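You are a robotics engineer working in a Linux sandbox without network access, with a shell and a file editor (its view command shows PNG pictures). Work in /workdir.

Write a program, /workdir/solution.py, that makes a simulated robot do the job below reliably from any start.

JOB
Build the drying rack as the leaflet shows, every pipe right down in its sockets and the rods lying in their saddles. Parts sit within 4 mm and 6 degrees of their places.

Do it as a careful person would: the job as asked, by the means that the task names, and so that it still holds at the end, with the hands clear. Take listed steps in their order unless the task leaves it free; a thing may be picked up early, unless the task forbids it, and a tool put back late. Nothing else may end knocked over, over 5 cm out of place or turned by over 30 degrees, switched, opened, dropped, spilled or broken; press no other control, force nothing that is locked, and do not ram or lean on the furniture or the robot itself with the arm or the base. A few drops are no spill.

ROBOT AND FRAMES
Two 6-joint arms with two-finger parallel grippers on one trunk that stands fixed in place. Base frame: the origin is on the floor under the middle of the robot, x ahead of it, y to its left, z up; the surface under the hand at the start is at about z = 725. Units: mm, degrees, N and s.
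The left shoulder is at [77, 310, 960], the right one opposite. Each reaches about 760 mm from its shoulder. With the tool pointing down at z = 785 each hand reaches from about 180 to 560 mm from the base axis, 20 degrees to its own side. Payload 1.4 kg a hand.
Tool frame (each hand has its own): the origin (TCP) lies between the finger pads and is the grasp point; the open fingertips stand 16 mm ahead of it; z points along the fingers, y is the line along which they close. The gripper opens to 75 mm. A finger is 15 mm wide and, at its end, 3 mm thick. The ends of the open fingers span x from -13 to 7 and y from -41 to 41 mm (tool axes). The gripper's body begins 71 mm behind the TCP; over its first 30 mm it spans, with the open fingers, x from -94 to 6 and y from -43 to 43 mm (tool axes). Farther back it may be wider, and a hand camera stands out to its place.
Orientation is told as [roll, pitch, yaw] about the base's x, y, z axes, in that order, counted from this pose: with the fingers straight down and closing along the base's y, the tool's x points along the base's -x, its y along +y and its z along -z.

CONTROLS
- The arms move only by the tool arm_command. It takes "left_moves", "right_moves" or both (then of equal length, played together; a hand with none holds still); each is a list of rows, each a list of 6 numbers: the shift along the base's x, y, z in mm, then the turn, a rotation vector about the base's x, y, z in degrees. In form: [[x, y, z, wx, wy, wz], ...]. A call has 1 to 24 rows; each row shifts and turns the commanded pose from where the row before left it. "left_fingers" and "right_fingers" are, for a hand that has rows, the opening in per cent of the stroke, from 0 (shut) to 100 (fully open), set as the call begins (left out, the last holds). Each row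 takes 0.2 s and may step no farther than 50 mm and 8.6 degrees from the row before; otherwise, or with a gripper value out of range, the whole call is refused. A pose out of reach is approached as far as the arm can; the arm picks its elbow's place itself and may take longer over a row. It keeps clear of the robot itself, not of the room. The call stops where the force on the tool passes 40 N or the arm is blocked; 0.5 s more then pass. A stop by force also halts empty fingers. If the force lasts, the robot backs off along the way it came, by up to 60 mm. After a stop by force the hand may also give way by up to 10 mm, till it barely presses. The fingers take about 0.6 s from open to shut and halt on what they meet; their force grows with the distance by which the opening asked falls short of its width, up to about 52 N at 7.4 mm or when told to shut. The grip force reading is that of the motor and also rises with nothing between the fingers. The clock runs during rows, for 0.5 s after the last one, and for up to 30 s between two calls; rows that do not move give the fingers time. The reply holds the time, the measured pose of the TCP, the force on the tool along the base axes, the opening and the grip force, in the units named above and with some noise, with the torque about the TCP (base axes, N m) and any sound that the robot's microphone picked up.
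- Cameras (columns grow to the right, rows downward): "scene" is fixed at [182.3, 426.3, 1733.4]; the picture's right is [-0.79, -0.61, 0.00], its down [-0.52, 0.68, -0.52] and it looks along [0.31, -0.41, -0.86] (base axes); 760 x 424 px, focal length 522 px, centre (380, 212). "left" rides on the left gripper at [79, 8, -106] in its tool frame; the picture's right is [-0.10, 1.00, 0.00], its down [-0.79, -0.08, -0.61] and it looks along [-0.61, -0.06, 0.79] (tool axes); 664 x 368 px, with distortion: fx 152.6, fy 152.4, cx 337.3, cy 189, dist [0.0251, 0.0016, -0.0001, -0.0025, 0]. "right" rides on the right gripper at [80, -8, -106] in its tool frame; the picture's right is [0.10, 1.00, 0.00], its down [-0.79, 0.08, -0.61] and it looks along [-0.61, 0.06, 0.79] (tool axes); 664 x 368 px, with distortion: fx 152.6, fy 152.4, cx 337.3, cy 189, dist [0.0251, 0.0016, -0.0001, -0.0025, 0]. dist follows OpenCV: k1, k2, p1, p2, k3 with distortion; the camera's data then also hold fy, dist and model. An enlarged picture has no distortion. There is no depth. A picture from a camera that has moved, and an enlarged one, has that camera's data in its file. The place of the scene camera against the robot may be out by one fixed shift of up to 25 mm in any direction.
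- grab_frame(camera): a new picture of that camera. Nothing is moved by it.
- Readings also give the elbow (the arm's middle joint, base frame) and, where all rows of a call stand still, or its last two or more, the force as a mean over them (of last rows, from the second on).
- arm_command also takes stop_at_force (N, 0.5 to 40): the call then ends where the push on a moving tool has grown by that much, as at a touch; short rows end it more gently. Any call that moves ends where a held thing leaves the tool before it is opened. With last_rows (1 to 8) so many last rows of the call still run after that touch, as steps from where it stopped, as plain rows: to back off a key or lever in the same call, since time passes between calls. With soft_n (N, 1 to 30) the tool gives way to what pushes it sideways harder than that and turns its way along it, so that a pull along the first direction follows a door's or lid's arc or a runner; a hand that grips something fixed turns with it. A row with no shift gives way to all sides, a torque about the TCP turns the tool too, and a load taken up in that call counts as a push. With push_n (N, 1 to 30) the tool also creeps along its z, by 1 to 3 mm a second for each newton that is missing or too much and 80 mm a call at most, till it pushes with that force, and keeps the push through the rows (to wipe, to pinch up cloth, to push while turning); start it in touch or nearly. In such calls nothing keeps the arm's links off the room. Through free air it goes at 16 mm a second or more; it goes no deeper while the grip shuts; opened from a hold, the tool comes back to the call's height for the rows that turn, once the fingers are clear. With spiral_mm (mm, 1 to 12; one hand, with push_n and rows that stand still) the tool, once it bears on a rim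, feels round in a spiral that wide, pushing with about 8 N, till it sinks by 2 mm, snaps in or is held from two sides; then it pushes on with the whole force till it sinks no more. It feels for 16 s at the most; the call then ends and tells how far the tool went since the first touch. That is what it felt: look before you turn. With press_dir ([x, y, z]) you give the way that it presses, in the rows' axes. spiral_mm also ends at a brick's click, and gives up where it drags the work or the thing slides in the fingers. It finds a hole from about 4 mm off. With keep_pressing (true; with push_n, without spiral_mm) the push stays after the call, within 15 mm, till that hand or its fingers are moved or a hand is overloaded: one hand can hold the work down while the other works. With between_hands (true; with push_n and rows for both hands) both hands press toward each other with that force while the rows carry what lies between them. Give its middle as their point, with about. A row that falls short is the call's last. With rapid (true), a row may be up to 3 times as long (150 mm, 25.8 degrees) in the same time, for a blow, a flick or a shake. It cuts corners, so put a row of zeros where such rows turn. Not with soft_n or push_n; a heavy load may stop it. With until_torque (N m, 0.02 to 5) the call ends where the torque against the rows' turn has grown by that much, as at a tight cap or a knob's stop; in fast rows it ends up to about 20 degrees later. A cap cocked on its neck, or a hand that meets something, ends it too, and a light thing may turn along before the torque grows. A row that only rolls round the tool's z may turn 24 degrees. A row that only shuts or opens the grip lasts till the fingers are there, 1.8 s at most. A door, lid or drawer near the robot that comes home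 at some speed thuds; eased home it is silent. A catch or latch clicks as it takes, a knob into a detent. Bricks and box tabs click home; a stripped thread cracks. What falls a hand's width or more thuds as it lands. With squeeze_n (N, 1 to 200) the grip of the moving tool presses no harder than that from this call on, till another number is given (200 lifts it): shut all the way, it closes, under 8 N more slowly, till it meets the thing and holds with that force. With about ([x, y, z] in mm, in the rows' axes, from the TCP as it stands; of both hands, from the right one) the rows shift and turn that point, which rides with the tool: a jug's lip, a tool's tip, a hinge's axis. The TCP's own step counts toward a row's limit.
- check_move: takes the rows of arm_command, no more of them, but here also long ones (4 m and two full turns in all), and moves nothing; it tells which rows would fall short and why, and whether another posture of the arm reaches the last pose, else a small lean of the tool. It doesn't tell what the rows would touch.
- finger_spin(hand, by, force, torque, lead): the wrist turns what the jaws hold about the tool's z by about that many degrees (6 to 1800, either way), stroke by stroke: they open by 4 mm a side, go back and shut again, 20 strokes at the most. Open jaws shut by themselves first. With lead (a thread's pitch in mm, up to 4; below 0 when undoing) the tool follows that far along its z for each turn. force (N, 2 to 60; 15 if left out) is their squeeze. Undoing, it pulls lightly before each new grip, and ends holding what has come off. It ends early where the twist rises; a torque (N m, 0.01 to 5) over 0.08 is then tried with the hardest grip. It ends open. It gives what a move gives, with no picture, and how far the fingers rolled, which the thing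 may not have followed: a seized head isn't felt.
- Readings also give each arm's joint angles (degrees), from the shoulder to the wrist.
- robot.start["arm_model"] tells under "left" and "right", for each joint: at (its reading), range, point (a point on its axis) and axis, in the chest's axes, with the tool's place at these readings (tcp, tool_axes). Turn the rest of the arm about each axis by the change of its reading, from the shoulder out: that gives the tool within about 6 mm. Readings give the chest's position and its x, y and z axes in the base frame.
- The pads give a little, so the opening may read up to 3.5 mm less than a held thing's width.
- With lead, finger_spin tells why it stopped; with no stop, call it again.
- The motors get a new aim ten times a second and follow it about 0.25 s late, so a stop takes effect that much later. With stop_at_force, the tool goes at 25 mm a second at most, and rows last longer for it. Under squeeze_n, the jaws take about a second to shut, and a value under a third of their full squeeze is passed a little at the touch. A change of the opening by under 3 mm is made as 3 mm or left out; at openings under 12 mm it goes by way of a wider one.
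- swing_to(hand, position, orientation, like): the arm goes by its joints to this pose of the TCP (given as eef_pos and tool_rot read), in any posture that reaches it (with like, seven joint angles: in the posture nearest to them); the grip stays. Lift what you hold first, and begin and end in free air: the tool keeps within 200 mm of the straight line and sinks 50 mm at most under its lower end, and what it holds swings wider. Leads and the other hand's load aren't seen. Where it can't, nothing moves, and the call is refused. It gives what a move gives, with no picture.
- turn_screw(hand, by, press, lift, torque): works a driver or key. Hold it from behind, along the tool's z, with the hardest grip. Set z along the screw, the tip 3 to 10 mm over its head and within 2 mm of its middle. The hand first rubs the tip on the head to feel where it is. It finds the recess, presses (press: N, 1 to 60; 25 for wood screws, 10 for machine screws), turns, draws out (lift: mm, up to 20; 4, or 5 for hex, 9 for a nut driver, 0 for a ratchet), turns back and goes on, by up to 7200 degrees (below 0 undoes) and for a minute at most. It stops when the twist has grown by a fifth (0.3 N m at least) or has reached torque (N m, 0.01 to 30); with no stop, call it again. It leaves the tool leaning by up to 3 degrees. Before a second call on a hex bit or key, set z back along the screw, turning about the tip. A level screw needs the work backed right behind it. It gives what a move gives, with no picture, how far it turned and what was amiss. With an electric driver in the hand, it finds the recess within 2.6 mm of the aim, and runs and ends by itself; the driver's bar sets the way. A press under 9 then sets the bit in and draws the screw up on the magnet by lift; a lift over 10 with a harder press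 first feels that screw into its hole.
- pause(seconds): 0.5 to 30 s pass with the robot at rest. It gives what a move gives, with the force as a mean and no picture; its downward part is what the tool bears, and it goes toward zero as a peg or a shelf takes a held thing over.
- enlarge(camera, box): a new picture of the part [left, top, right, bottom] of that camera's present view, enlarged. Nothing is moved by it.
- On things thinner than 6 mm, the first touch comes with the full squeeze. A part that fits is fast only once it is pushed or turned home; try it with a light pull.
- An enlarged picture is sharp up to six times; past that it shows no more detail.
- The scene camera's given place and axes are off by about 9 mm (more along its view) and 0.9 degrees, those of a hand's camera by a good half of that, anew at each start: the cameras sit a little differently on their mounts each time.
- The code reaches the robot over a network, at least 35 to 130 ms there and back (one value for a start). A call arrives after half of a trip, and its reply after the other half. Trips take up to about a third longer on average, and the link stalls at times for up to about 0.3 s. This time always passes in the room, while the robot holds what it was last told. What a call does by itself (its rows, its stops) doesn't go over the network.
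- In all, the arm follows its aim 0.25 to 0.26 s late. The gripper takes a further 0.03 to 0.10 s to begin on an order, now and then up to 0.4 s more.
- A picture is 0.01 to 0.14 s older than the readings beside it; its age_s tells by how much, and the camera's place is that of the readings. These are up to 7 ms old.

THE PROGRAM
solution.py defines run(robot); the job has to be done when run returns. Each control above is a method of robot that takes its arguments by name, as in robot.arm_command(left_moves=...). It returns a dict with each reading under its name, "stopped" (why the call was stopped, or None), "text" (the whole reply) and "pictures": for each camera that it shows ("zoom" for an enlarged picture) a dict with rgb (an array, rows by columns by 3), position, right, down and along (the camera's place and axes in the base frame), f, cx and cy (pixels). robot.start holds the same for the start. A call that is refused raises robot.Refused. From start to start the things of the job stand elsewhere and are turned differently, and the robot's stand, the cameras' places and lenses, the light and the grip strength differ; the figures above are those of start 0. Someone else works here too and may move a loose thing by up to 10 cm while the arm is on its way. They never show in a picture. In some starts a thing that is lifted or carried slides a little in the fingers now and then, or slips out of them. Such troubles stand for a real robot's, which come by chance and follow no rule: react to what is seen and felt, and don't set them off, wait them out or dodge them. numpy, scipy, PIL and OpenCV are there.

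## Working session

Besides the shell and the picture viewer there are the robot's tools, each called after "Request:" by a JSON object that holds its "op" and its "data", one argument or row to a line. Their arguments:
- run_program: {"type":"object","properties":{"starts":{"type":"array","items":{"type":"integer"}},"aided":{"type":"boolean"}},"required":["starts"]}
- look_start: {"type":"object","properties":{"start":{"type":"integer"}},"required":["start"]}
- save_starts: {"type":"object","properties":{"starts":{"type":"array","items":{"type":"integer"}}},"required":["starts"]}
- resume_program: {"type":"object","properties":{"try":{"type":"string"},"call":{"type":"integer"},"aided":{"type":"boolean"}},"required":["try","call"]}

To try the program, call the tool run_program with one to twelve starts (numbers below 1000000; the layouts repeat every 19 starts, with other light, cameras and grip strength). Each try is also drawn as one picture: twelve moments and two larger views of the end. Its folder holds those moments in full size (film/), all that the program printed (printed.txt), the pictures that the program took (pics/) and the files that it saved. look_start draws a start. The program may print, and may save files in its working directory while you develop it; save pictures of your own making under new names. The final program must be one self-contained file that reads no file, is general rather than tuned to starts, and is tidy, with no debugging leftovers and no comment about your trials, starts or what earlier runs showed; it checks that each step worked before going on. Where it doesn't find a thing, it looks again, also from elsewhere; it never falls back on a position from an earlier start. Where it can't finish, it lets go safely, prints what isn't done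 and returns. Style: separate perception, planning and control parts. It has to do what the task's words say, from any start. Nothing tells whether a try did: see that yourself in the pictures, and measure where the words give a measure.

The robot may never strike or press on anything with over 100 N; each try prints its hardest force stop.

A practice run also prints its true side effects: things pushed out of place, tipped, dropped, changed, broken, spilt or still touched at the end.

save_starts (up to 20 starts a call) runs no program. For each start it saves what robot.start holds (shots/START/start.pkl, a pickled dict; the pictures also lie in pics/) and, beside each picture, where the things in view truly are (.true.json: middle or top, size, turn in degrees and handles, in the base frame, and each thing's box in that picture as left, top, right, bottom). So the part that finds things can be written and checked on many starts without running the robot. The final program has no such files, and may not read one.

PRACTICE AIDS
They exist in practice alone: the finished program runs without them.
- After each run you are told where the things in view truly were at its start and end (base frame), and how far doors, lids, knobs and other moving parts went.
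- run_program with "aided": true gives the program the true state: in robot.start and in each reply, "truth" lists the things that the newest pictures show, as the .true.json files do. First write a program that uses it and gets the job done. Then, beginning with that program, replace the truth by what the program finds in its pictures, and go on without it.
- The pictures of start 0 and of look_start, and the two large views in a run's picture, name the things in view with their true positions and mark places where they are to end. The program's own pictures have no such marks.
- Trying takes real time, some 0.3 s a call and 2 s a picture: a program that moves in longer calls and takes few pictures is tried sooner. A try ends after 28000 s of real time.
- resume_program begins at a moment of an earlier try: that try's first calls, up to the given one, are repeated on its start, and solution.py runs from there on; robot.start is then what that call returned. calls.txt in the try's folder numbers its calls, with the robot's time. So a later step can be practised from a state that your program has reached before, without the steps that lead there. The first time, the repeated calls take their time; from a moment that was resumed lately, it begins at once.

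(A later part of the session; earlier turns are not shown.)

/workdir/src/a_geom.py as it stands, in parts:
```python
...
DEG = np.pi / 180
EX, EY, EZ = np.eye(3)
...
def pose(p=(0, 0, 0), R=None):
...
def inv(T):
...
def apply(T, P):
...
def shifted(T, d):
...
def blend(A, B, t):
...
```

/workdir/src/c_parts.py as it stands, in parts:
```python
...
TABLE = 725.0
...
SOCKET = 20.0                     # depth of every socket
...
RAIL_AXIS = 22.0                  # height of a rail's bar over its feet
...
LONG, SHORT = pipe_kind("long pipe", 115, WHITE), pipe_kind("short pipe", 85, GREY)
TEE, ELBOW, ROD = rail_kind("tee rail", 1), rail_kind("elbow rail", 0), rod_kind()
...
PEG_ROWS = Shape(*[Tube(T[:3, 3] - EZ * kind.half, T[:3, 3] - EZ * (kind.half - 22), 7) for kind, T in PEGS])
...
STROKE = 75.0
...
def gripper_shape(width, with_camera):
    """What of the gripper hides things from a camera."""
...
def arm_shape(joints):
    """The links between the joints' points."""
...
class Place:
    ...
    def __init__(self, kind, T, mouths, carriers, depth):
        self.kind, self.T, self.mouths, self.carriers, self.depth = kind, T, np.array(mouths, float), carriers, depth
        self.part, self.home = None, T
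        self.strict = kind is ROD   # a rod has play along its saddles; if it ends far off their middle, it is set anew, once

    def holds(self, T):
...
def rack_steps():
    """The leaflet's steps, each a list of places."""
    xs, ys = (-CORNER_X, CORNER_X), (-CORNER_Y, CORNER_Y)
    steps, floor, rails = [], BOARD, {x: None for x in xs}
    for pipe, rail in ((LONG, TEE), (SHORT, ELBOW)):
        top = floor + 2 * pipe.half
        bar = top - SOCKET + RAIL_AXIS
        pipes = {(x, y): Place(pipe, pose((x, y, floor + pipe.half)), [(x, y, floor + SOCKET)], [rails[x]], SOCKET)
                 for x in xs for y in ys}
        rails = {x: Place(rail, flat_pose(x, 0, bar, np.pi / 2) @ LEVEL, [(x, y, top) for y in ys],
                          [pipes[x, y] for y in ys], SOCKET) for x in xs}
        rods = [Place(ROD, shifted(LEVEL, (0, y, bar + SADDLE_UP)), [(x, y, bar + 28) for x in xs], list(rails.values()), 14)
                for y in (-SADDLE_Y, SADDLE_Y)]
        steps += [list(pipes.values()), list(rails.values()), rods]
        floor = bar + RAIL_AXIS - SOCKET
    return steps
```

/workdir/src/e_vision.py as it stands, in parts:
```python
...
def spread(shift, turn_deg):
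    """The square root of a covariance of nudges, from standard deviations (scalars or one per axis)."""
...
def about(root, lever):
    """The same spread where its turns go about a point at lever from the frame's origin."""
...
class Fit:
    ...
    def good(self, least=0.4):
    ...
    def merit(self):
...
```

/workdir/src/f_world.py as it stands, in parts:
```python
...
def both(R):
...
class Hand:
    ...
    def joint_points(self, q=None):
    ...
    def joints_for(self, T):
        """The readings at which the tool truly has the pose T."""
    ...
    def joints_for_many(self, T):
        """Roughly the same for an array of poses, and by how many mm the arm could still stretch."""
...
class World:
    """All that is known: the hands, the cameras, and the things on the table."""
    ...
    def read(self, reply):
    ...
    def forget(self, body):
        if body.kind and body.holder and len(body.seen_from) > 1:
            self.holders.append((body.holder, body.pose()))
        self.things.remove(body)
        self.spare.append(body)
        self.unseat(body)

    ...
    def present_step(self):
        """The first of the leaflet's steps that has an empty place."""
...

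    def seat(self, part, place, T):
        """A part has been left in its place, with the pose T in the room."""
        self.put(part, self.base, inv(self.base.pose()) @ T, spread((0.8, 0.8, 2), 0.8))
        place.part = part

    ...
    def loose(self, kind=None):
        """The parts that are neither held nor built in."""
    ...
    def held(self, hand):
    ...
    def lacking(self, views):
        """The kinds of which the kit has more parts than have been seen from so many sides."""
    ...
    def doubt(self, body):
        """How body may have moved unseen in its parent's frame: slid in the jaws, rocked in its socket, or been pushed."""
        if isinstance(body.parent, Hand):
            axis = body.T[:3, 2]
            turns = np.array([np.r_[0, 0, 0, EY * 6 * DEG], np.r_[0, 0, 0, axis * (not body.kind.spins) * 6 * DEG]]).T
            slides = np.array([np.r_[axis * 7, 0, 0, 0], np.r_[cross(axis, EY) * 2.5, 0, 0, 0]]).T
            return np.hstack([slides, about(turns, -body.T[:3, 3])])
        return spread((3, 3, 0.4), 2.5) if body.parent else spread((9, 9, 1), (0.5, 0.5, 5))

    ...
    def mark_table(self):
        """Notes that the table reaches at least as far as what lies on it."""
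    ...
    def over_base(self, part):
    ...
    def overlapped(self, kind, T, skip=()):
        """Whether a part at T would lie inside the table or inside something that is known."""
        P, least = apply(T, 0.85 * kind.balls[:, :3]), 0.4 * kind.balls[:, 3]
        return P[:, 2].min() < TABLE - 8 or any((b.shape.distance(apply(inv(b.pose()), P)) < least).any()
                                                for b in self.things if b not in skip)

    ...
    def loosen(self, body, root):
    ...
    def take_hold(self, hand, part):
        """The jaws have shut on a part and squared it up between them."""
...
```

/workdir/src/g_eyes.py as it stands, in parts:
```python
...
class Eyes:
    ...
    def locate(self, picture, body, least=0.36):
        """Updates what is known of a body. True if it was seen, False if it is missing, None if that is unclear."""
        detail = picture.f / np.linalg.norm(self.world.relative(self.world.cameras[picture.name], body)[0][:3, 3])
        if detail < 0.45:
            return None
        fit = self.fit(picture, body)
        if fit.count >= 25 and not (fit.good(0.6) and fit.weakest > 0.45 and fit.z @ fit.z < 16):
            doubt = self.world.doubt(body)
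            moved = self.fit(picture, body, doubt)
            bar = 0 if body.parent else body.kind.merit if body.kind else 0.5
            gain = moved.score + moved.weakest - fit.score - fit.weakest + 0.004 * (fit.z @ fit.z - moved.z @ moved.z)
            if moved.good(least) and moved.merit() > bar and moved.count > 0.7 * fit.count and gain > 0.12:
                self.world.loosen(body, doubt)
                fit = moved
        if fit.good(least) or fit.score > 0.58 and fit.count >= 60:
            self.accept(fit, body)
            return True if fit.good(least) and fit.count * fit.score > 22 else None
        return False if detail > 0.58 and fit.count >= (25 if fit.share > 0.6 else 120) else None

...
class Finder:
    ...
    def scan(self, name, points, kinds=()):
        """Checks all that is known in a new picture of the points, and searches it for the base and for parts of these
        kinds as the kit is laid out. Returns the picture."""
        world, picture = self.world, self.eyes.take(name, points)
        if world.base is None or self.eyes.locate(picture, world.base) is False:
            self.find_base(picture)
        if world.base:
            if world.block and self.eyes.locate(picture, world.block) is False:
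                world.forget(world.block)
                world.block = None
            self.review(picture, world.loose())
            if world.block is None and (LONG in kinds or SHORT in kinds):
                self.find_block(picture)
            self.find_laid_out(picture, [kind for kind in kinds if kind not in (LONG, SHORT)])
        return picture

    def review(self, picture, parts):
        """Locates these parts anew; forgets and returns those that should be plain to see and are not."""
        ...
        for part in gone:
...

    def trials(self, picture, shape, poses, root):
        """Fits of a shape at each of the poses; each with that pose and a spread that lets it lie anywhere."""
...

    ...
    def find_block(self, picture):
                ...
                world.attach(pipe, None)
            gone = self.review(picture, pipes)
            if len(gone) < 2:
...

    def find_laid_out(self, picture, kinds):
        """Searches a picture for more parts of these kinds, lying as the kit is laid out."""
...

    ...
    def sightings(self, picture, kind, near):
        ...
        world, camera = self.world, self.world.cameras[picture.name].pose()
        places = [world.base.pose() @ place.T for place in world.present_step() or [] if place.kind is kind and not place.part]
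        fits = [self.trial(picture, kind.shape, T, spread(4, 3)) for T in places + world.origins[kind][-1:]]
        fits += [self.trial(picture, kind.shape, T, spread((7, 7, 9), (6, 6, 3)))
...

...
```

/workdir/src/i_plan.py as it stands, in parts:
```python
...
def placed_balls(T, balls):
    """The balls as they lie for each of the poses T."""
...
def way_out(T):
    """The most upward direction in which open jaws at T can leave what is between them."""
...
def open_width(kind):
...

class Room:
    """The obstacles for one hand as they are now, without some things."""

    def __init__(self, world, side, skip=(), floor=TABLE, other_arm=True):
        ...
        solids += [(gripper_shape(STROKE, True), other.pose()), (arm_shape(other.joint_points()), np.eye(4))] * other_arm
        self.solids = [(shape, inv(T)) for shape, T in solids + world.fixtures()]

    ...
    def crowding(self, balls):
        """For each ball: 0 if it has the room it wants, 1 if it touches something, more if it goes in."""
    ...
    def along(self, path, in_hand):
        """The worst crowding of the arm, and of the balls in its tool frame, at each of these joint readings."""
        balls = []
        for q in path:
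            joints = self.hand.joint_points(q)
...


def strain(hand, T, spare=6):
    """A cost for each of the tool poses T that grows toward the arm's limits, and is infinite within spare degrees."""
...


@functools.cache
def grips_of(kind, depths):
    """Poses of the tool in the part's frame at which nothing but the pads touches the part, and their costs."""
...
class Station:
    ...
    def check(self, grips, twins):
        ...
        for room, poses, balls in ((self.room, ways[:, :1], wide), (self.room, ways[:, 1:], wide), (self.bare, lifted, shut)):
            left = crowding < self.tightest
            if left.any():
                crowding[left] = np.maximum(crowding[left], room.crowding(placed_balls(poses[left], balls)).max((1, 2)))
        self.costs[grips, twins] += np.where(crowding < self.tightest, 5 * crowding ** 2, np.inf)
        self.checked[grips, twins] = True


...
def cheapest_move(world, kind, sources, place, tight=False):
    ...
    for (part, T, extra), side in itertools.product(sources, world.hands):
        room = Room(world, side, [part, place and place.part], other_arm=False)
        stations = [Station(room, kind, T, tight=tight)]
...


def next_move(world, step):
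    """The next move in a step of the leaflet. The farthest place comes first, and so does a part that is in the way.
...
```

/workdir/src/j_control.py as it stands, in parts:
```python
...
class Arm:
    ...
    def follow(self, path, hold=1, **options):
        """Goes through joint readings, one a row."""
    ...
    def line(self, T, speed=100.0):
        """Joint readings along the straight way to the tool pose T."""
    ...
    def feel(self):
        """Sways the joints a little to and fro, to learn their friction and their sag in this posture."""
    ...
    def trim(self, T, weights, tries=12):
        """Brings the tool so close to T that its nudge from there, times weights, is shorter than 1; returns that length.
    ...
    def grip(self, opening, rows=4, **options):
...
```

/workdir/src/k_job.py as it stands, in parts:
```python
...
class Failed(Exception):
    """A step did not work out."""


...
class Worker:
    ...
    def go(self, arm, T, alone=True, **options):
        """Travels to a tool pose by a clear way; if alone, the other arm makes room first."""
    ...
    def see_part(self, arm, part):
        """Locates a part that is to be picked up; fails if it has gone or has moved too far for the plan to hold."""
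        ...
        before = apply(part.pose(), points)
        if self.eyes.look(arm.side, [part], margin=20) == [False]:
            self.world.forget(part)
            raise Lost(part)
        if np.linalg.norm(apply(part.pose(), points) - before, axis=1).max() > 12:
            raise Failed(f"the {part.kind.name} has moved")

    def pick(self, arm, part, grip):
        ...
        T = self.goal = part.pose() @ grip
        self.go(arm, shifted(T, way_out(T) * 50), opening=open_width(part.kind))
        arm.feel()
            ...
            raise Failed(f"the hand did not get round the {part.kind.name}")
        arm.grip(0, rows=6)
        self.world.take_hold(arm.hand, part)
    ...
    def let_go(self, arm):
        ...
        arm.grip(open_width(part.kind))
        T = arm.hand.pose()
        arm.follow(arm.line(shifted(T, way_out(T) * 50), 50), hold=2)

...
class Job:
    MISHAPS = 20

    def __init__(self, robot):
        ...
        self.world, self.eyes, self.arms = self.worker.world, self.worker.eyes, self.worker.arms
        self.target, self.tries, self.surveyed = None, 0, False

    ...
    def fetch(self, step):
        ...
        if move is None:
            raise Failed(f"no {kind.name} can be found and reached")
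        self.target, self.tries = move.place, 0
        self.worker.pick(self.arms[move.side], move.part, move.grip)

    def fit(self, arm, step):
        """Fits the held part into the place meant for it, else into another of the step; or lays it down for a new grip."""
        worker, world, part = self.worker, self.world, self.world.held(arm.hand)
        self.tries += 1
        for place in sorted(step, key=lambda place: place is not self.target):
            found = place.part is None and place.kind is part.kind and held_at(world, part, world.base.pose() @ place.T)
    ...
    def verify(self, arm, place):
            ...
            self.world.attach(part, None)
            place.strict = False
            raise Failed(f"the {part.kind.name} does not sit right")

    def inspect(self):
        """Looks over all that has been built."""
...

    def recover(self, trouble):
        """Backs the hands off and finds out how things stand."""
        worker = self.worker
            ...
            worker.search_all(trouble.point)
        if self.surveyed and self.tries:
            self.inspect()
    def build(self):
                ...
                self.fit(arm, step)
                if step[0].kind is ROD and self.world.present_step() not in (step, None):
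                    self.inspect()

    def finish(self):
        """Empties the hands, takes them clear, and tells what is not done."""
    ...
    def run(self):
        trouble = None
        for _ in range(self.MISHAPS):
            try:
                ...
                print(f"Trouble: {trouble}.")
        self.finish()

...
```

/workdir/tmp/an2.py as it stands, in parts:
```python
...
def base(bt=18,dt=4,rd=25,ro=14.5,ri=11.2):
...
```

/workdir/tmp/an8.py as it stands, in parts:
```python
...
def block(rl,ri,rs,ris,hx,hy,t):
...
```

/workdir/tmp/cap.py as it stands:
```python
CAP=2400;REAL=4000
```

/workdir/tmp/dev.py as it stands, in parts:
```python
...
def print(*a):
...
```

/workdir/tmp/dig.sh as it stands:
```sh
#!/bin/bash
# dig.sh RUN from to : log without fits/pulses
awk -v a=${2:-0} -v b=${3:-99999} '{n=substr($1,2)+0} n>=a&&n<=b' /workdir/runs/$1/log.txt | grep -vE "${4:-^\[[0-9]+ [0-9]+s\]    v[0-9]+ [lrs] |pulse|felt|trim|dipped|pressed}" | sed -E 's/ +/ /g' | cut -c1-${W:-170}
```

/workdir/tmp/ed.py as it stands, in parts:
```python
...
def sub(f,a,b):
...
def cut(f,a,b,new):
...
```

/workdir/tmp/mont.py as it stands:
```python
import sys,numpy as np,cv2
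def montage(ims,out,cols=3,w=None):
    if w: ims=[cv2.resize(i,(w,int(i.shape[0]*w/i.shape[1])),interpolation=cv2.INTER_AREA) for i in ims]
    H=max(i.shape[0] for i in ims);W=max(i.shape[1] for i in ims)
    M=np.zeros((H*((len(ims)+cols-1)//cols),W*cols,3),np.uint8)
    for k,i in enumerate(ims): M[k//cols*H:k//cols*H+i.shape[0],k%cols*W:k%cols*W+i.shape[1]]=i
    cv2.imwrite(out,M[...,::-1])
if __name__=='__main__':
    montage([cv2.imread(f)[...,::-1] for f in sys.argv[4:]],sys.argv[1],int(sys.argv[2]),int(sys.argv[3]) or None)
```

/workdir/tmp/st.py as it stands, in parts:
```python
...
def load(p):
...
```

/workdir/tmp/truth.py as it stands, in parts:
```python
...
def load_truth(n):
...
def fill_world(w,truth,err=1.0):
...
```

```bash
cd /workdir; sed -n 18,62p src/c_parts.py; W=150 tmp/dig.sh 027_start244 715 745 'pulse' | head -70
```

```text
WOOD, TEAL = ((0.2, 9), (0.35, 9)), ((0, 9), (-9, 0))


class Rest:
    """A stable pose over the table, and the turn about the vertical after which it repeats. It is bare if the part
    lies on the table itself; holder is the shape of what else holds it so, if that comes with the part."""

    def __init__(self, T, period, bare=True, holder=None):
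        self.T, self.period, self.bare, self.holder = T, period, bare, holder


class Kind:
    """A sort of part. colours are those of its middle and of any end caps; its first rest is the one in which the kit is
    laid out; spots are the places along z to grip it at, and twins the turns after which it looks the same.
    merit is what a fit must reach to tell such a part from other things; a plain shape needs more."""

    def __init__(self, name, shape, colours, radius, half, rests, spots, spins):
        self.name, self.shape, self.colours, self.radius, self.half = name, shape, colours, radius, half
        self.rests, self.spots, self.spins = rests, spots, spins
        self.merit = 0.54 if len(shape.solids) == 1 else 0.44
        self.twins = np.array([pose(R=rot(EZ * spin * DEG) @ rot(EX * flip)) for flip in (0, np.pi)
                               for spin in (range(0, 360, 10) if spins else [0])])
        tubes = [s for s in shape.solids if isinstance(s, Tube)]
        self.balls = np.array([(*p, s.radius, 10) for s in tubes for p in np.linspace(s.a, s.b, int(s.length / 14) + 2)])


def pipe_kind(name, length, colour):
    h = length / 2
    shape = Shape(Tube((0, 0, -h), (0, 0, h), PIPE_R, bores=(BORE_R, BORE_R), bright=colour is WHITE))
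    rests = [Rest(pose((0, 0, h + 12)), 0, False), Rest(pose((0, 0, h)), 0), Rest(shifted(LEVEL, EZ * PIPE_R), np.pi)]
    return Kind(name, shape, [colour], PIPE_R, h, rests, (h - 14, h - 22, h - 32, 0), True)


def rail_kind(name, tee):
    solids = [Tube((0, 0, -53.3), (0, 0, 53.3), PIPE_R, (False, False), bright=tee)]
    for s in (-1, 1):
        z = s * CORNER_Y
        solids.append(Tube((0, 0, z), (0, 0, s * 53.3), 13.25, (False, True), bright=tee))
        if tee:
            solids.append(Tube((-RAIL_AXIS, 0, z), (RAIL_AXIS, 0, z), HUB_R, bores=(11, 11), bright=1))
        else:
            solids += [Tube((-RAIL_AXIS, 0, z), (0, 0, z), HUB_R, (True, False), (11, 0)), Ball((0, 0, z), 15)]
        for wall in (s * SADDLE_Y - 11.1, s * SADDLE_Y + 8.7):
            solids.append(Box((11, -7.3, wall), (28, 7.3, wall + 2.4)))
    on_side = shifted(LEVEL @ pose(R=rot(EZ * np.pi / 2)), EZ * HUB_R)
[715 1195s] TEXT stops so far: 1
[716 1195s] v166 r f211 base s0.79 w0.76 n50 sh0.18 z0.2 d[-0. 0.2 0.1 0. 0. 0. ]
[716 1195s] v166 r f211 elbow rail#20 s0.68 w0.51 n86 sh0.21 z2.6 d[ 0.8 -1.5 0.2 0. 0.1 -0.1]
[716 1195s] v166 r f211 rod#18 s0.78 w0.78 n82 sh0.42 z0.4 d[-0.1 -0.1 0.1 -0.1 -0. -0.1]
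[716 1195s] -> True [ -1.7 -1.1 -12.1 -1. -0.6 -14.4] [-1.3, -0.2, 0.3]
[716 1195s] CENTRE [-0.8 0.7 1.1]
[716 1195s] centred [-0.8 0.7 1.1]
[717 1197s] TEXT stops so far: 1
[718 1199s] TEXT stops so far: 1
[719 1199s] v167 r f273 base s0.75 w0.59 n77 sh0.28 z1.0 d[-0.8 1.1 0.2 0.2 0.2 -0. ]
[719 1199s] v167 r f273 rod#18 s0.71 w0.62 n155 sh0.69 z0.6 d[-0.4 0.1 1.2 -0.2 -0. -0.2]
[719 1199s] settle rod [ 0.2 -0.5 1.4]
[719 1199s] SEATED right T [ 0.3 -0.8 0.7 -0. -0.1]
[719 1199s] PICK right rod#19 [ 437.1 -129.8 742.2] lean 11 grip [-3. -0. 8.] 
[720 1205s] TEXT stops so far: 1
[721 1209s] TEXT stops so far: 1
[722 1211s] TEXT stops so far: 1
[723 1213s] TEXT stops so far: 1
[723 1213s] felt [0.34 1.33 0.62 0.51 0.66 0.67]
[724 1213s] v168 r f211 rod#19 s0.87 w0.37 n143 sh0.80 z3.2 d[-1.5 4.7 -1.8 0.1 0.9 0.8]
[724 1213s] v168 r f211 rod#19? s0.91 w0.52 n142 sh0.78 z1.2 d[-10.1 4.4 0.2 -0. 0.2 0.8]
[725 1215s] TEXT stops so far: 1
[726 1215s] v169 r f211 rod#19 s0.89 w0.46 n151 sh0.76 z0.8 d[-1.5 0.4 0.3 -0. -0.1 0. ]
[727 1216s] TEXT stops so far: 1
[728 1218s] TEXT stops so far: 1
[729 1219s] TEXT stops so far: 1
[730 1221s] TEXT stops so far: 1
[731 1222s] TEXT stops so far: 1
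[732 1223s] TEXT stops so far: 1
[732 1223s] trim 3.7 -> 3.8 in 5
[732 1223s] PRINT Trouble: the hand did not get round the rod.
[732 1223s] RECOVER Failed('the hand did not get round the rod') File "solution.py", line 2379, in g r=f(self,*a,**k) File "solution.py", line 2236, i
[733 1224s] TEXT stops so far: 1
[734 1226s] TEXT stops so far: 1
[735 1228s] TEXT stops so far: 1
[735 1228s] PICK left rod#19 [ 425.8 -125.3 742.6] lean 15 grip [-37.5 -0. 14.1] 
[736 1234s] TEXT stops so far: 1
[737 1239s] TEXT stops so far: 1
[738 1245s] TEXT stops so far: 1
[739 1245s] TEXT stops so far: 1
[740 1248s] TEXT stops so far: 1
[741 1249s] TEXT stops so far: 1
[741 1249s] felt [0.37 1.7 0.91 0.75 0.66 0.56]
[742 1249s] v170 l f226 rod#19 s0.72 w0.30 n166 sh1.00 z1.6 d[ 6.1 0.2 0.4 -0.1 0.6 -0.3]
[742 1249s] v170 l f226 rod#19? s0.79 w0.49 n155 sh1.00 z2.0 d[19.3 0.2 -1. -0. 0.6 -0.3]
[742 1249s] PRINT Trouble: the rod has moved.
[742 1249s] RECOVER Failed('the rod has moved') File "solution.py", line 2236, in fetch self.worker.pick(self.arms[move.side], move.part, move.grip) ~
[743 1250s] TEXT stops so far: 1
[744 1252s] TEXT stops so far: 1
[745 1254s] TEXT stops so far: 1
[745 1254s] PICK left rod#19 [ 444.7 -125.1 741.9] lean 40 grip [-3. 0. 8.] 
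```

```bash
cd /workdir; grep -n -E "NEW|SURVEYED|PICK|PRINT|FORGET|CONFIRM|SEARCH" runs/027_start244/log.txt | cut -c1-260 | head -80; python3 tmp/mont.py tmp/m.jpg 2 640 runs/027_start244/v168.jpg runs/027_start244/v169.jpg runs/027_start244/v170.jpg runs/027_start244/v171.jpg
```

```text
1:[1 0s]    v1 NEW base s0.78 w0.75 [571.6  56.5 729.6]
4:[2 0s]    v2 NEW trial s0.85 w0.82 [589.9 304.9 725.4]
6:[2 0s]    v2 NEW long pipe#9 s0.89 w0.84 [616.6 273.5 794.5]
8:[2 0s]    v2 NEW long pipe#10 s0.86 w0.82 [623.4 329.1 794.5]
10:[2 0s]    v2 NEW long pipe#11 s0.89 w0.82 [676.  266.2 794.6]
12:[2 0s]    v2 NEW long pipe#12 s0.93 w0.87 [682.7 321.8 794.7]
14:[2 0s]    v2 NEW short pipe#13 s0.86 w0.83 [497.5 288.  779.3]
16:[2 0s]    v2 NEW short pipe#14 s0.86 w0.76 [504.3 343.7 779.4]
18:[2 0s]    v2 NEW short pipe#15 s0.75 w0.66 [557.  280.6 779.4]
20:[2 0s]    v2 NEW short pipe#16 s0.85 w0.75 [563.9 336.3 779.4]
21:[2 0s]    v2 NEW tee rail#17 s0.75 w0.70 [358.6 160.3 746.3]
22:[2 0s]    v2 NEW rod#18 s0.71 w0.35 [ 514.7 -195.9  747. ]
23:[2 0s]    v2 NEW rod#19 s0.64 w0.31 [ 446.7 -122.   746.9]
24:[2 0s]    v2 NEW elbow rail#20 s0.41 w0.24 [ 293.6 -355.7  748. ]
47:[7 36s]    v5 NEW fingers s0.83 w0.83 [488.8 185.2 958.1]
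61:[13 43s]    v9 NEW tee rail#21 s0.62 w0.55 [475.6 462.5 746.5]
76:[15 51s]    v10 NEW rod#22 s0.69 w0.37 [ 512.7 -274.7  747.8]
77:[15 51s]    v10 NEW rod#23 s0.58 w0.28 [ 512.7 -234.2  747.9]
79:[18 66s]    v11 NEW fingers s0.88 w0.88 [442.5 -30.3 952.5]
91:[24 77s]    FORGET elbow rail#20 [ 292.3 -352.9  747.1]
92:[24 77s]    v15 NEW elbow rail#20 s0.64 w0.59 [ 499.4 -324.2  746.8]
103:[26 85s]    v16 NEW elbow rail#24 s0.61 w0.51 [ 573.7 -460.7  746.1]
113:[28 92s] SURVEYED [('base', 8, 563, 68, 725), ('block', 1, 586, 311, 725), ('long pipe#9', 2, 612, 280, 795), ('long pipe#10', 2, 619, 335, 795), ('long pipe#11', 2, 672, 273, 795), ('long pipe#12', 2, 678, 328, 795), ('short pipe#13', 3, 493, 294, 780), (
114:[28 92s] PICK left long pipe#10 [618.9 335.4 794.5] lean 60 grip [19.1  0.  13.7] 
148:[64 152s] PICK left long pipe#9 [613.7 278.7 794.5] lean 40 grip [13.4  0.  20.5] 
185:[100 204s] PICK left long pipe#11 [673.1 271.5 794.5] lean 40 grip [13.4 -0.  20.5] 
222:[136 256s] PICK left long pipe#12 [679.3 327.  794.6] lean 40 grip [13.4  0.  20.5] 
255:[169 304s] PICK right tee rail#17 [355.5 164.9 747.3] lean 40 grip [-3. -0.  1.] 
295:[204 367s] PICK left tee rail#21 [475.4 464.1 747.2] lean 20 grip [-3.  0.  1.] 
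331:[235 415s] PICK left rod#19 [ 440.1 -130.8  744.7] lean 40 grip [-3. -0.  8.] 
335:[239 425s] PRINT Trouble: the rod has moved.
337:[241 429s] PICK right rod#22 [ 511.8 -268.9  749. ] lean 30 grip [-3. -0.  8.] 
385:[280 495s] PICK right rod#23 [ 511.4 -228.9  748.6] lean 20 grip [-3.  0.  8.] 
458:[316 558s] PICK left short pipe#14 [500.8 348.5 779.6] lean 60 grip [ 6.1 -0.   6.2] 
494:[350 612s] PICK left short pipe#16 [560.3 341.3 779.5] lean 40 grip [-9.7  0.  -7. ] 
570:[425 714s] PICK left short pipe#13 [494.  292.8 779.7] lean 30 grip [-3. -0.  1.] 
608:[462 769s] PICK left short pipe#15 [553.4 285.6 779.7] lean 10 grip [-3. -0.  1.] 
643:[496 829s] PICK right elbow rail#24 [ 573.9 -461.1  746.6] lean 40 grip [-3. -0.  1.] 
750:[577 964s] PICK left elbow rail#24 [566.1 -53.4 951.1] lean 51 grip [-3.  0.  1.] seated
795:[620 1033s] PICK right elbow rail#20 [ 497.5 -322.8  747.9] lean 40 grip [-3.  0.  1.] 
799:[625 1047s]    FORGET elbow rail#20 [ 497.5 -322.8  747.9]
800:[625 1047s] PRINT Trouble: the elbow rail is not where it should be.
802:[627 1051s] SEARCH elbow rail [ 497.5 -322.8  725. ]
806:[629 1054s] CONFIRM? elbow rail#20 [ 454.3 -349.4  746.3] [-1. -0.  0.]
809:[631 1067s]    v148 NEW elbow rail#20 s0.69 w0.62 [ 454.  -347.2  747.8]
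811:[633 1071s] CONFIRMED True [ 453.6 -347.7  748.7] [-1. -0.  0.] [ 0. -0.  1.]
812:[633 1071s] PICK right elbow rail#20 [ 453.6 -347.7  748.7] lean 41 grip [-3. -0.  1.] 
869:[675 1132s] PICK right rod#18 [ 511.5 -190.2  749. ] lean 30 grip [-3. -0.  8.] 
935:[719 1199s] PICK right rod#19 [ 437.1 -129.8  742.2] lean 11 grip [-3. -0.  8.] 
957:[732 1223s] PRINT Trouble: the hand did not get round the rod.
962:[735 1228s] PICK left rod#19 [ 425.8 -125.3  742.6] lean 15 grip [-37.5  -0.   14.1] 
972:[742 1249s] PRINT Trouble: the rod has moved.
977:[745 1254s] PICK left rod#19 [ 444.7 -125.1  741.9] lean 40 grip [-3.  0.  8.] 
999:[757 1273s] PRINT Trouble: the hand did not get round the rod.
1004:[760 1278s] PICK right rod#19 [ 439.2 -123.6  741.1] lean 10 grip [-3. -0.  8.] 
1029:[776 1313s]    FORGET rod#19 [ 427.2 -125.2  742.3]
1030:[776 1313s] PRINT Trouble: the rod is not where it should be.
1035:[779 1318s] SEARCH rod [ 427.2 -125.2  725. ]
1038:[781 1321s] CONFIRM? rod#19 [ 446.  -125.9  743.7] [-1. -0.  0.]
1042:[783 1327s]    v176 NEW rod#19 s0.73 w0.46 [ 448.  -125.2  739.4]
1047:[786 1333s] CONFIRMED True [ 448.2 -125.   736.7] [-1. -0.  0.] [ 0. -0.  1.]
1048:[786 1333s] PICK right rod#19 [ 448.2 -125.   736.7] lean 1 grip [-38.   0.   8.] 
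1182:[837 1425s] PRINT The rack is built.
```

View /workdir/tmp/m.jpg

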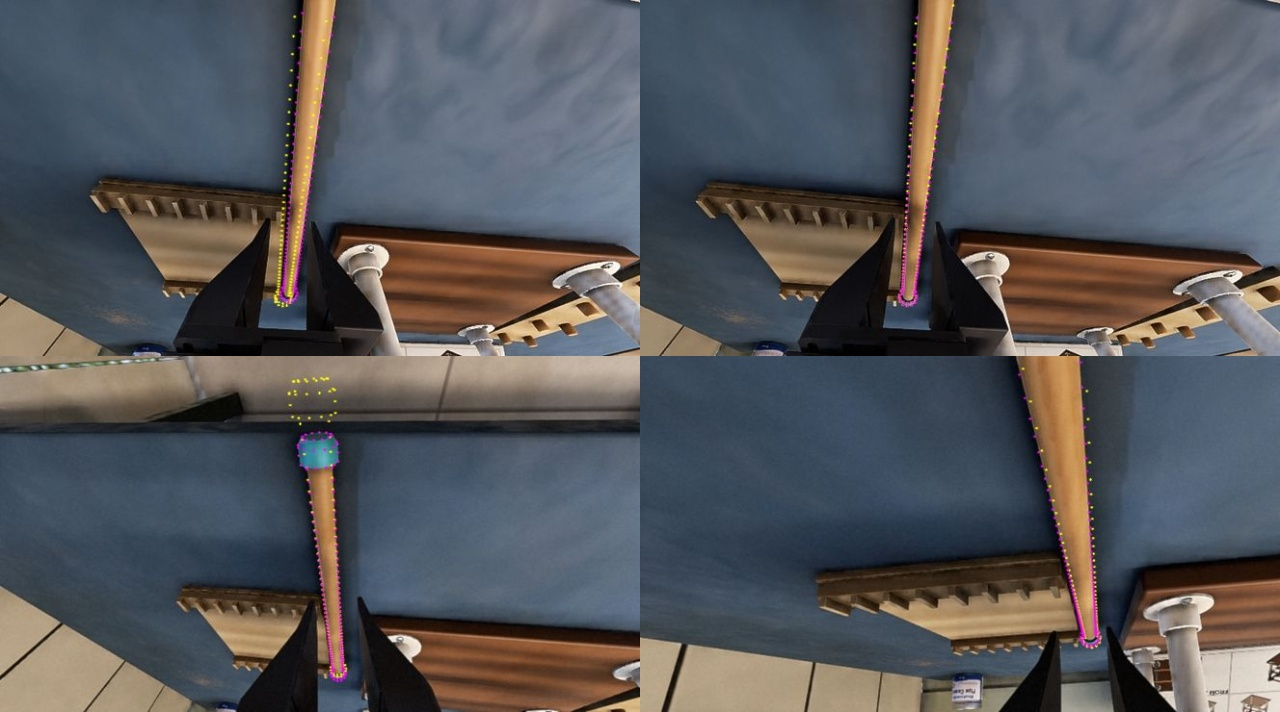

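```bash
cd /workdir; grep -n -A8 -E "^def (about|spread|blend)" src/a_geom.py; cat > tmp/e11.py <<'EOF'
exec(open('/workdir/tmp/ed.py').read())
P,K,W,E,C='src/i_plan.py','src/k_job.py','src/f_world.py','src/g_eyes.py','src/c_parts.py'
# 1 stand-off
sub(P,'''@functools.cache
def grips_of''','''def stand_off(hand, part, T):
    """Where open jaws wait to go down to their pose T at a part: clear of its top, if the arm reaches so high."""
    rise = apply(part.pose(), part.shape.corners)[:, 2].max() + 26 - T[2, 3]
    poses = [shifted(T, way_out(T) * distance) for distance in np.linspace(np.clip(rise, 50, 85), 50, 4)]
    return next((X for X in poses if np.isfinite(strain(hand, X, 2))), poses[-1])


@functools.cache
def grips_of''')
cut(K,'''        self.go(arm, shifted(T, way_out(T) * 50), opening=open_width''','''        arm.grip(0, rows=6)''','''        self.go(arm, stand_off(arm.hand, part, T), opening=open_width(part.kind))
        arm.feel()
        for share, speed in ((0.44, 50), (0, 40)):
            self.see_part(arm, part)
            T = part.pose() @ grip
            arm.follow(arm.line(blend(T, stand_off(arm.hand, part, T), share), speed), hold=2)
        if arm.trim(T, np.diag(1 / np.array([3, 1.0, 3, 2 * DEG, 3 * DEG, 2 * DEG])) @ both(T[:3, :3].T), 5) > 3.5:
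            self.world.loosen(part, spread((4, 4, 2 if part.parent else 7), 1))
            raise Failed(f"the hand did not get round the {part.kind.name}")
''')
sub(K,'''        T = arm.hand.pose()
        arm.follow(arm.line(shifted(T, way_out(T) * 50), 50), hold=2)''','''        arm.follow(arm.line(stand_off(arm.hand, part, arm.hand.pose()), 50), hold=2)''')
# 2 seated parts are not forgotten on one picture
sub(K,'''margin=20) == [False]:
            self.world.forget(part)''','''margin=20) == [False]:
            if part.parent:
                raise Failed(f"the {part.kind.name} could not be seen in its place")
            self.world.forget(part)''')
sub(K,'''self.target, self.tries, self.surveyed = None, 0, False''','''self.target, self.tries, self.surveyed, self.at_rack = None, 0, False, False''')
sub(K,'''        self.target, self.tries = move.place, 0
''','''        self.target, self.tries, self.at_rack = move.place, 0, world.over_base(move.part)
''')
sub(K,'''        self.tries += 1
''','''        self.tries, self.at_rack = self.tries + 1, True
''')
sub(K,'''        if self.surveyed and self.tries:''','''        if self.at_rack:''')
# 3 a missing part may stand in an empty place
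sub(W,'''    def seat(self, part, place, T):''','''    def openings(self, kind):
        """The poses in the room of the places that a part of this kind may be put into now."""
        return [self.base.pose() @ place.T for place in self.present_step() or [] if place.kind is kind and not place.part]

    def seat(self, part, place, T):''')
sub(W,'''        """Whether a part at T would lie inside the table or inside something that is known."""
''','''        """Whether a part at T would lie inside the table or inside something that is known, other than its sockets."""
        if any((np.abs(T - X)[:3, 3] < (6, 6, SOCKET)).all() and abs(T[:3, 2] @ X[:3, 2]) > 0.98 for X in self.openings(kind)):
            return False
''')
sub(E,'''        places = [world.base.pose() @ place.T for place in world.present_step() or [] if place.kind is kind and not place.part]
''','''        places = world.openings(kind)
''')
cut(P,'''    """The obstacles for one hand as they are now''','''        self.solids = [(shape, inv(T))''','''    """The obstacles for one hand as they are now, without some things. For a move that is to be made at once, the other
    arm counts too; and so do, for an empty hand, the places in which a missing part may be standing."""

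    def __init__(self, world, side, skip=(), floor=TABLE, at_once=True):
        self.hand, self.floor, self.bad_poses = world.hands[side], floor, world.bad_poses
        other = world.hands["left" if side == "right" else "right"]
        solids = [(b.shape, b.pose()) for b in world.things if b not in skip and b.parent is not self.hand]
        if at_once:
            solids += [(gripper_shape(STROKE, True), other.pose()), (arm_shape(other.joint_points()), np.eye(4))]
        if at_once and world.base and not world.held(self.hand):
            solids += [(kind.shape, T) for kind in world.lacking(1) for T in world.openings(kind)]
''')
s=open(P).read().replace('other_arm=False','at_once=False');open(P,'w').write(s)
# 4 links
cut(P,'''        balls = []
        for q in path:''','''def strain(''','''        balls = [np.vstack([placed_balls(self.hand.pose(q), in_hand), forearm_balls(self.hand, q)]) for q in path]
        return self.crowding(np.array(balls)).max(1)


''')
sub(P,'''class Room:''','''def forearm_balls(hand, q):
    joints = hand.joint_points(q)
    return np.c_[np.vstack([np.linspace(joints[2], joints[3], 6)[2:], joints[4]]), np.tile((40, 20), (5, 1))]


class Room:''')
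sub(P,'''        self.costs[grips, twins] += np.where(crowding <''','''        left = crowding < self.tightest
        if left.any():
            forearms = np.array([forearm_balls(hand, q) for q in hand.joints_for_many(T[left])[0]])
            crowding[left] = np.maximum(crowding[left], 1.3 * self.bare.crowding(forearms).max(1))
        self.costs[grips, twins] += np.where(crowding <''')
# 5 scene camera does not forget
cut(E,'''            if world.block and self.eyes.locate(picture, world.block) is False:''','''            if world.block is None and (LONG''','''            unseen = self.unseen(picture, [world.block] * bool(world.block) + world.loose())
            for body in unseen if name in world.hands else []:   # from afar, the trunk or a wall may be in the way
                world.forget(body)
''')
cut(E,'''    def review(self''','''    def trials(''','''    def unseen(self, picture, bodies):
        """Locates these bodies anew; returns those that should be plain to see and are not."""
        return [body for body in bodies if self.eyes.locate(picture, body, 0.33) is False]

''')
cut(E,'''            gone = self.review(picture, pipes)''','''    def find_laid_out''','''            unseen = self.unseen(picture, pipes)
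            if len(unseen) < 2:
                world.block, block.holder = block, PEG_ROWS
            for body in unseen if world.block else [block] + pipes:
                world.forget(body)

''')
sub(W,'''        self.things.remove(body)
''','''        if body is self.block:
            self.block = None
        self.things.remove(body)
''')
# 6
sub(E,'''            if moved.good(least) and moved.merit() > bar and moved.count > 0.7 * fit.count and gain > 0.12:''',
'''            ample = moved.count > 0.7 * fit.count or moved.count * moved.score > 1.5 * fit.count * fit.score
            if moved.good(least) and moved.merit() > bar and ample and gain > 0.12:''')
sub(W,'''slid in the jaws, rocked in its socket, or been pushed."""''','''slid in the jaws, swayed with the rack, or been pushed."""''')
sub(W,'''        return spread((3, 3, 0.4), 2.5) if body.parent else spread((9, 9, 1), (0.5, 0.5, 5))''','''        if body.parent:
            return np.hstack([spread((2.5, 2.5, 0.4), 2.2), about(spread(0, (1.3, 1.3, 0)), -body.T[2, 3] * EZ)])
        return spread((9, 9, 1), (0.5, 0.5, 5))''')
# 7
sub(C,'''        self.part, self.home = None, T
        self.strict = kind is ROD   # a rod has play along its saddles; if it ends far off their middle, it is set anew, once
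''','''        self.part, self.home, self.strict = None, T, False
''')
sub(C,'''        floor = bar + RAIL_AXIS - SOCKET
''','''        floor = bar + RAIL_AXIS - SOCKET
    for place in steps[-1]:   # at the top, the frame's sway adds to a rod's play; one that ends far off is set anew, once
        place.strict = True
''')
sub(K,'''                if step[0].kind is ROD and self.world.present_step() not in (step, None):
                    self.inspect()
''','')
sub(K,'''                place.strict = False

    def recover''','''
    def recover''')
# patience
sub(K,'''    """A step did not work out."""
''','''    """A step did not work out. The weight tells how much of the patience that uses up."""

    def __init__(self, text, weight=1):
        super().__init__(text)
        self.weight = weight
''')
sub(K,'''raise Failed(f"no {kind.name} can be found and reached")''','''raise Failed(f"no {kind.name} can be found and reached", weight=6)''')
sub(K,'    MISHAPS = 20','    PATIENCE = 22')
cut(K,'''        trouble = None
        for _ in range(self.MISHAPS):''','''        self.finish()''','''        trouble, patience = None, self.PATIENCE
        while patience > 0:
            try:
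                if trouble:
                    self.recover(trouble)
                self.build()
                break
            except (Failed, Stopped) as error:
                trouble, patience = error, patience - getattr(error, "weight", 1)
                print(f"Trouble: {trouble}.")
''')
EOF
python3 tmp/e11.py && ./build.sh tmp/dev.py tmp/cap.py; cat tmp/t13.py; cat tmp/st.py
```

```text
73:def blend(A, B, t):
74-    return nudged(A, difference(B, A) * t)
75-
76-
77-def orthonormal(M):
78-    U, _, V = np.linalg.svd(M)
79-    return U @ V
80-
81-
2488 solution.py
from lib import *
for n in map(int,sys.argv[1:]):
    st=pickle.load(open(f'/workdir/shots/{n}/start.pkl','rb'));w=World(st);fill_world(w,load_truth(n));w.mark_table()
    for s,h in w.hands.items(): h.q=np.array([50 if s=='left' else -50,10,90,60,90,0])*DEG*(-1,1,1,1,1,1)
    out=f'{n}:';t=time.time();last=None
    while w.present_step():
        st=w.present_step();m=next_move(w,st);kind=st[0].kind
        if kind in (TEE,ELBOW):
            if st is not last:
                out+=' | '+kind.name[:3]
                far=max(st,key=lambda p:(w.base.pose()@p.T)[0,3]);d=cheapest_move(w,kind,[(p,p.pose(),0) for p in w.loose(kind)],far)
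                out+=f' far{(w.base.pose()@far.T)[:2,3].round().astype(int)} direct {d.side and d.side[0]}{d.cost:.1f};'
            q=np.degrees(w.hands[m.side].joints_for(w.base.pose()@m.place.T@m.grip));q2=np.degrees(w.hands[m.side].joints_for(w.base.pose()@m.place.T@kind.twins[1]@m.grip))
        last=st
        h=w.hands[m.side];q=h.q;h.q=h.joints_for(m.part.pose()@m.grip);par=m.part.parent;w.take_hold(h,m.part);h.q=q
        if kind in (TEE,ELBOW):
            f=held_at(w,m.part,w.base.pose()@m.place.T)
            out+=f' {"*" if par else ""}{m.side[0]}{m.cost:.1f}(q3 {np.degrees(h.joints_for(f[1])[2]):.0f},L{np.degrees(np.arccos(-f[1][2,2])):.0f})'
        w.seat(m.part,m.place,w.base.pose()@m.place.T)
    print(out,flush=True)
import sys,os
os.chdir('/tmp')
import glob
for _f in sorted(glob.glob('/workdir/src/[a-y]_*.py')): exec(compile(open(_f).read(),_f,'exec'))
_src=open('/workdir/tmp/dev.py').read()
import pickle,time
np.set_printoptions(precision=2,suppress=True,linewidth=200)
U6=np.r_[1,1,1,DEG,DEG,DEG]
_W=[None]
exec(_src[_src.index('def _known'):_src.index('_JOB=[None]')])
class _U2(_U):
    def find_class(self,m,n): return globals()[n] if m in('solution','__main__','program') and n in globals() else super().find_class(m,n)
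def load(p):
    job=_U2(open('/workdir/runs/'+p,'rb')).load()[0]
    for h in job.world.hands.values():
        h.kin.usable=h.kin.limits+np.outer((0,0,22,0,10,0),(DEG,-DEG));h.kin.usable[0,1]=68*DEG
    for b in job.world.things:
        b.shape.length_axis=np.argmax(b.shape.high-b.shape.low)
    if not hasattr(job.world,'origins'): job.world.origins={k:[] for k in KIT}
    return job
import json
def picture(run,n,world=None):
    f=sorted(glob.glob(f'/workdir/runs/{run}/pics/*zoom*.png'))[n-1];d=json.load(open(f[:-4]+'.json'));d['rgb']=cv2.imread(f)[...,::-1].copy()
    return d
```

```bash
cd /workdir; grep -n -A10 -E "^def (about|spread)" src/*.py | head -40; cat > tmp/t23.py <<'EOF'
from lib import *
for n in map(int,sys.argv[1:]):
    st=pickle.load(open(f'/workdir/shots/{n}/start.pkl','rb'));w=World(st);fill_world(w,load_truth(n));w.mark_table()
    for s,h in w.hands.items(): h.q=np.array([50 if s=='left' else -50,10,90,60,90,0])*DEG*(-1,1,1,1,1,1)
    out=f'{n}:';t=time.time();last=None
    while w.present_step():
        st=w.present_step();m=next_move(w,st);kind=st[0].kind
        if m is None: out+=' NONE';break
        if st is not last: out+=' | '+kind.name[:2]
        last=st
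        h=w.hands[m.side];q=h.q;T=m.part.pose()@m.grip;d=np.linalg.norm((stand_off(h,m.part,T)-T)[:3,3]);want=apply(m.part.pose(),m.part.shape.corners)[:,2].max()+26-T[2,3]
        h.q=h.joints_for(T);par=m.part.parent;w.take_hold(h,m.part);h.q=q
        out+=f' {"*" if par else ""}{m.side[0]}{m.cost:.1f}'+(f'({d:.0f}/{want:.0f})' if d<want-1 else '')
        w.seat(m.part,m.place,w.base.pose()@m.place.T)
    print(out,round(time.time()-t),flush=True)
EOF
cd tmp; seq 0 18 | OMP_NUM_THREADS=1 timeout 560 xargs -P 2 -n 1 python3 t23.py
```

```text
src/e_vision.py:90:def spread(shift, turn_deg):
src/e_vision.py-91-    """The square root of a covariance of nudges, from standard deviations (scalars or one per axis)."""
src/e_vision.py-92-    s = np.r_[np.ones(3) * shift, np.ones(3) * turn_deg * DEG]
src/e_vision.py-93-    return np.diag(s)[:, s > 0]
src/e_vision.py-94-
src/e_vision.py-95-
src/e_vision.py:96:def about(root, lever):
src/e_vision.py-97-    """The same spread where its turns go about a point at lever from the frame's origin."""
src/e_vision.py-98-    return np.vstack([root[:3] - cross(root[3:].T, np.tile(lever, (root.shape[1], 1))).T, root[3:]])
src/e_vision.py-99-
src/e_vision.py-100-
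src/e_vision.py-101-def root_of(cov):
src/e_vision.py-102-    values, vectors = np.linalg.eigh(cov)
src/e_vision.py-103-    keep = values > 1e-11
src/e_vision.py-104-    return vectors[:, keep] * np.sqrt(values[keep])
src/e_vision.py-105-
src/e_vision.py-106-
1: | lo r2.1 l0.8 l0.8 l0.1 | te l2.8 l1.6 | ro r1.7 r1.2 | sh r2.0 l1.3 r2.0 l0.1 | el r5.0 r0.8 | ro r2.5 r1.7 11
0: | lo r3.5 l1.3 l1.7 l1.4 | te l3.5 l0.8 | ro r1.2 r1.3 | sh r3.0 l1.5 l2.2 l0.4 | el r6.6 *l7.0 r1.1 | ro r2.2 r2.2 12
2: | lo l2.1 l0.9 l0.5 l0.8 | te l2.8 l0.1 | ro r1.3 r0.9 | sh l2.6 l1.4 l0.3 l0.1 | el r5.0 *l5.1 r0.5 | ro r2.0 r1.3 11
3: | lo l1.3 l0.1 l0.6 l0.1 | te l1.6 l0.1 | ro r0.7 r0.5 | sh l2.2 l0.2 l1.1 l0.2 | el r1.9 r0.1 | ro r1.0 r1.1 11
4: | lo l1.4 l0.8 l0.8 l0.8 | te l1.8 l3.6 | ro r2.1 r1.5 | sh l1.9 l0.9 l0.4 l0.1 | el r4.0 *l4.2 r1.3 | ro r2.8 r3.7 10
5: | lo l1.4 l0.4 l0.2 l0.1 | te l1.0 l0.1 | ro r1.2 r0.9 | sh l2.0 l0.9 l0.6 l0.1 | el r3.4 *l3.4 r0.4 | ro r1.8 r2.2 12
6: | lo l2.3 l2.1 l0.1 l0.8 | te l6.5 l5.9 | ro l1.2 l1.2 | sh l3.4 l2.4 l0.1 l0.1 | el r10.6 *l12.8 r6.6 | ro l1.8 l2.2 10
7: | lo l0.8 l0.1 l0.4 l0.6 | te l0.7 l0.1 | ro l1.5 r1.1 | sh l1.4 l0.2 l0.3 l0.1 | el r3.5 *l4.4 r1.9 | ro r2.4 r1.9 10
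9: | lo l1.4 l0.2 l0.4 l0.2 | te l1.4 l1.9 | ro r2.1 r1.2 | sh l2.2 l0.5 l0.9 l0.1 | el r4.5 *l4.7 r1.5 | ro r2.8 r2.8 12
8: | lo l0.9 l0.1 l0.1 l0.1 | te l0.7 l1.9 | ro r1.8 r1.3 | sh l1.4 l0.5 l0.3 l0.1 | el r3.3 *l4.0 r1.5 | ro r2.4 r3.2 15
10: | lo l2.3 l1.3 l0.1 l0.1 | te l3.2 l0.1 | ro r1.5 r1.1 | sh l2.9 l1.6 l0.2 l0.1 | el r5.4 r0.9 | ro r2.4 r1.7 13
11: | lo l4.2 l1.5 l2.1 l2.2 | te l6.1 *l7.1 l1.4 | ro r1.4 r1.2 | sh r3.1 l2.1 l1.3 l0.4 | el r7.6 *r7.6 r0.8 | ro r2.2 r1.7 15
12: | lo r2.9 l2.1 l2.0 l1.6 | te l4.2 *r4.5 l1.5 | ro r1.2 r0.8 | sh r1.1 l2.4 r1.6 l0.5 | el r2.7 r1.5 | ro r1.7 r1.1 12
13: | lo l0.9 l0.4 l0.3 l0.3 | te l1.4 l0.1 | ro r2.1 r1.4 | sh l1.4 l0.8 l0.1 l0.1 | el r4.5 *l4.7 r1.6 | ro r2.7 r2.0 11
14: | lo l0.8 l0.4 l0.2 l0.1 | te l1.2 l0.3 | ro r0.9 r0.6 | sh l1.9 l1.1 l0.2 l0.5 | el r1.9 r3.0 | ro r1.4 r1.0 11
15: | lo l0.3 l0.1 l0.1 l0.4 | te l0.2 l0.5 | ro l0.7 r0.7 | sh l0.8 l0.2 l0.4 l0.5 | el r5.2 *l7.6 r5.3 | ro r2.1 r1.4 10
16: | lo l3.1 l1.3 l1.5 l1.7 | te r1.6 l0.6 | ro l2.7 r1.7 | sh l4.3 l4.2 l1.6 l1.2 | el r6.1 *l6.5 r2.1 | ro r3.4 r2.4 12
17: | lo l3.0 l2.3 l0.4 l0.8 | te l6.7 *l6.9 l0.6 | ro r2.8 r1.8 | sh l4.4 l3.5 l0.2 l0.1 | el r9.2 *l9.2 r2.0 | ro r3.5 r2.4 12
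18: | lo l1.4 l0.3 l0.3 l0.1 | te l1.4 l0.1 | ro r0.9 r0.6 | sh l2.0 l0.8 l0.7 l0.1 | el r3.2 r0.7 | ro r1.3 r0.9 10
```

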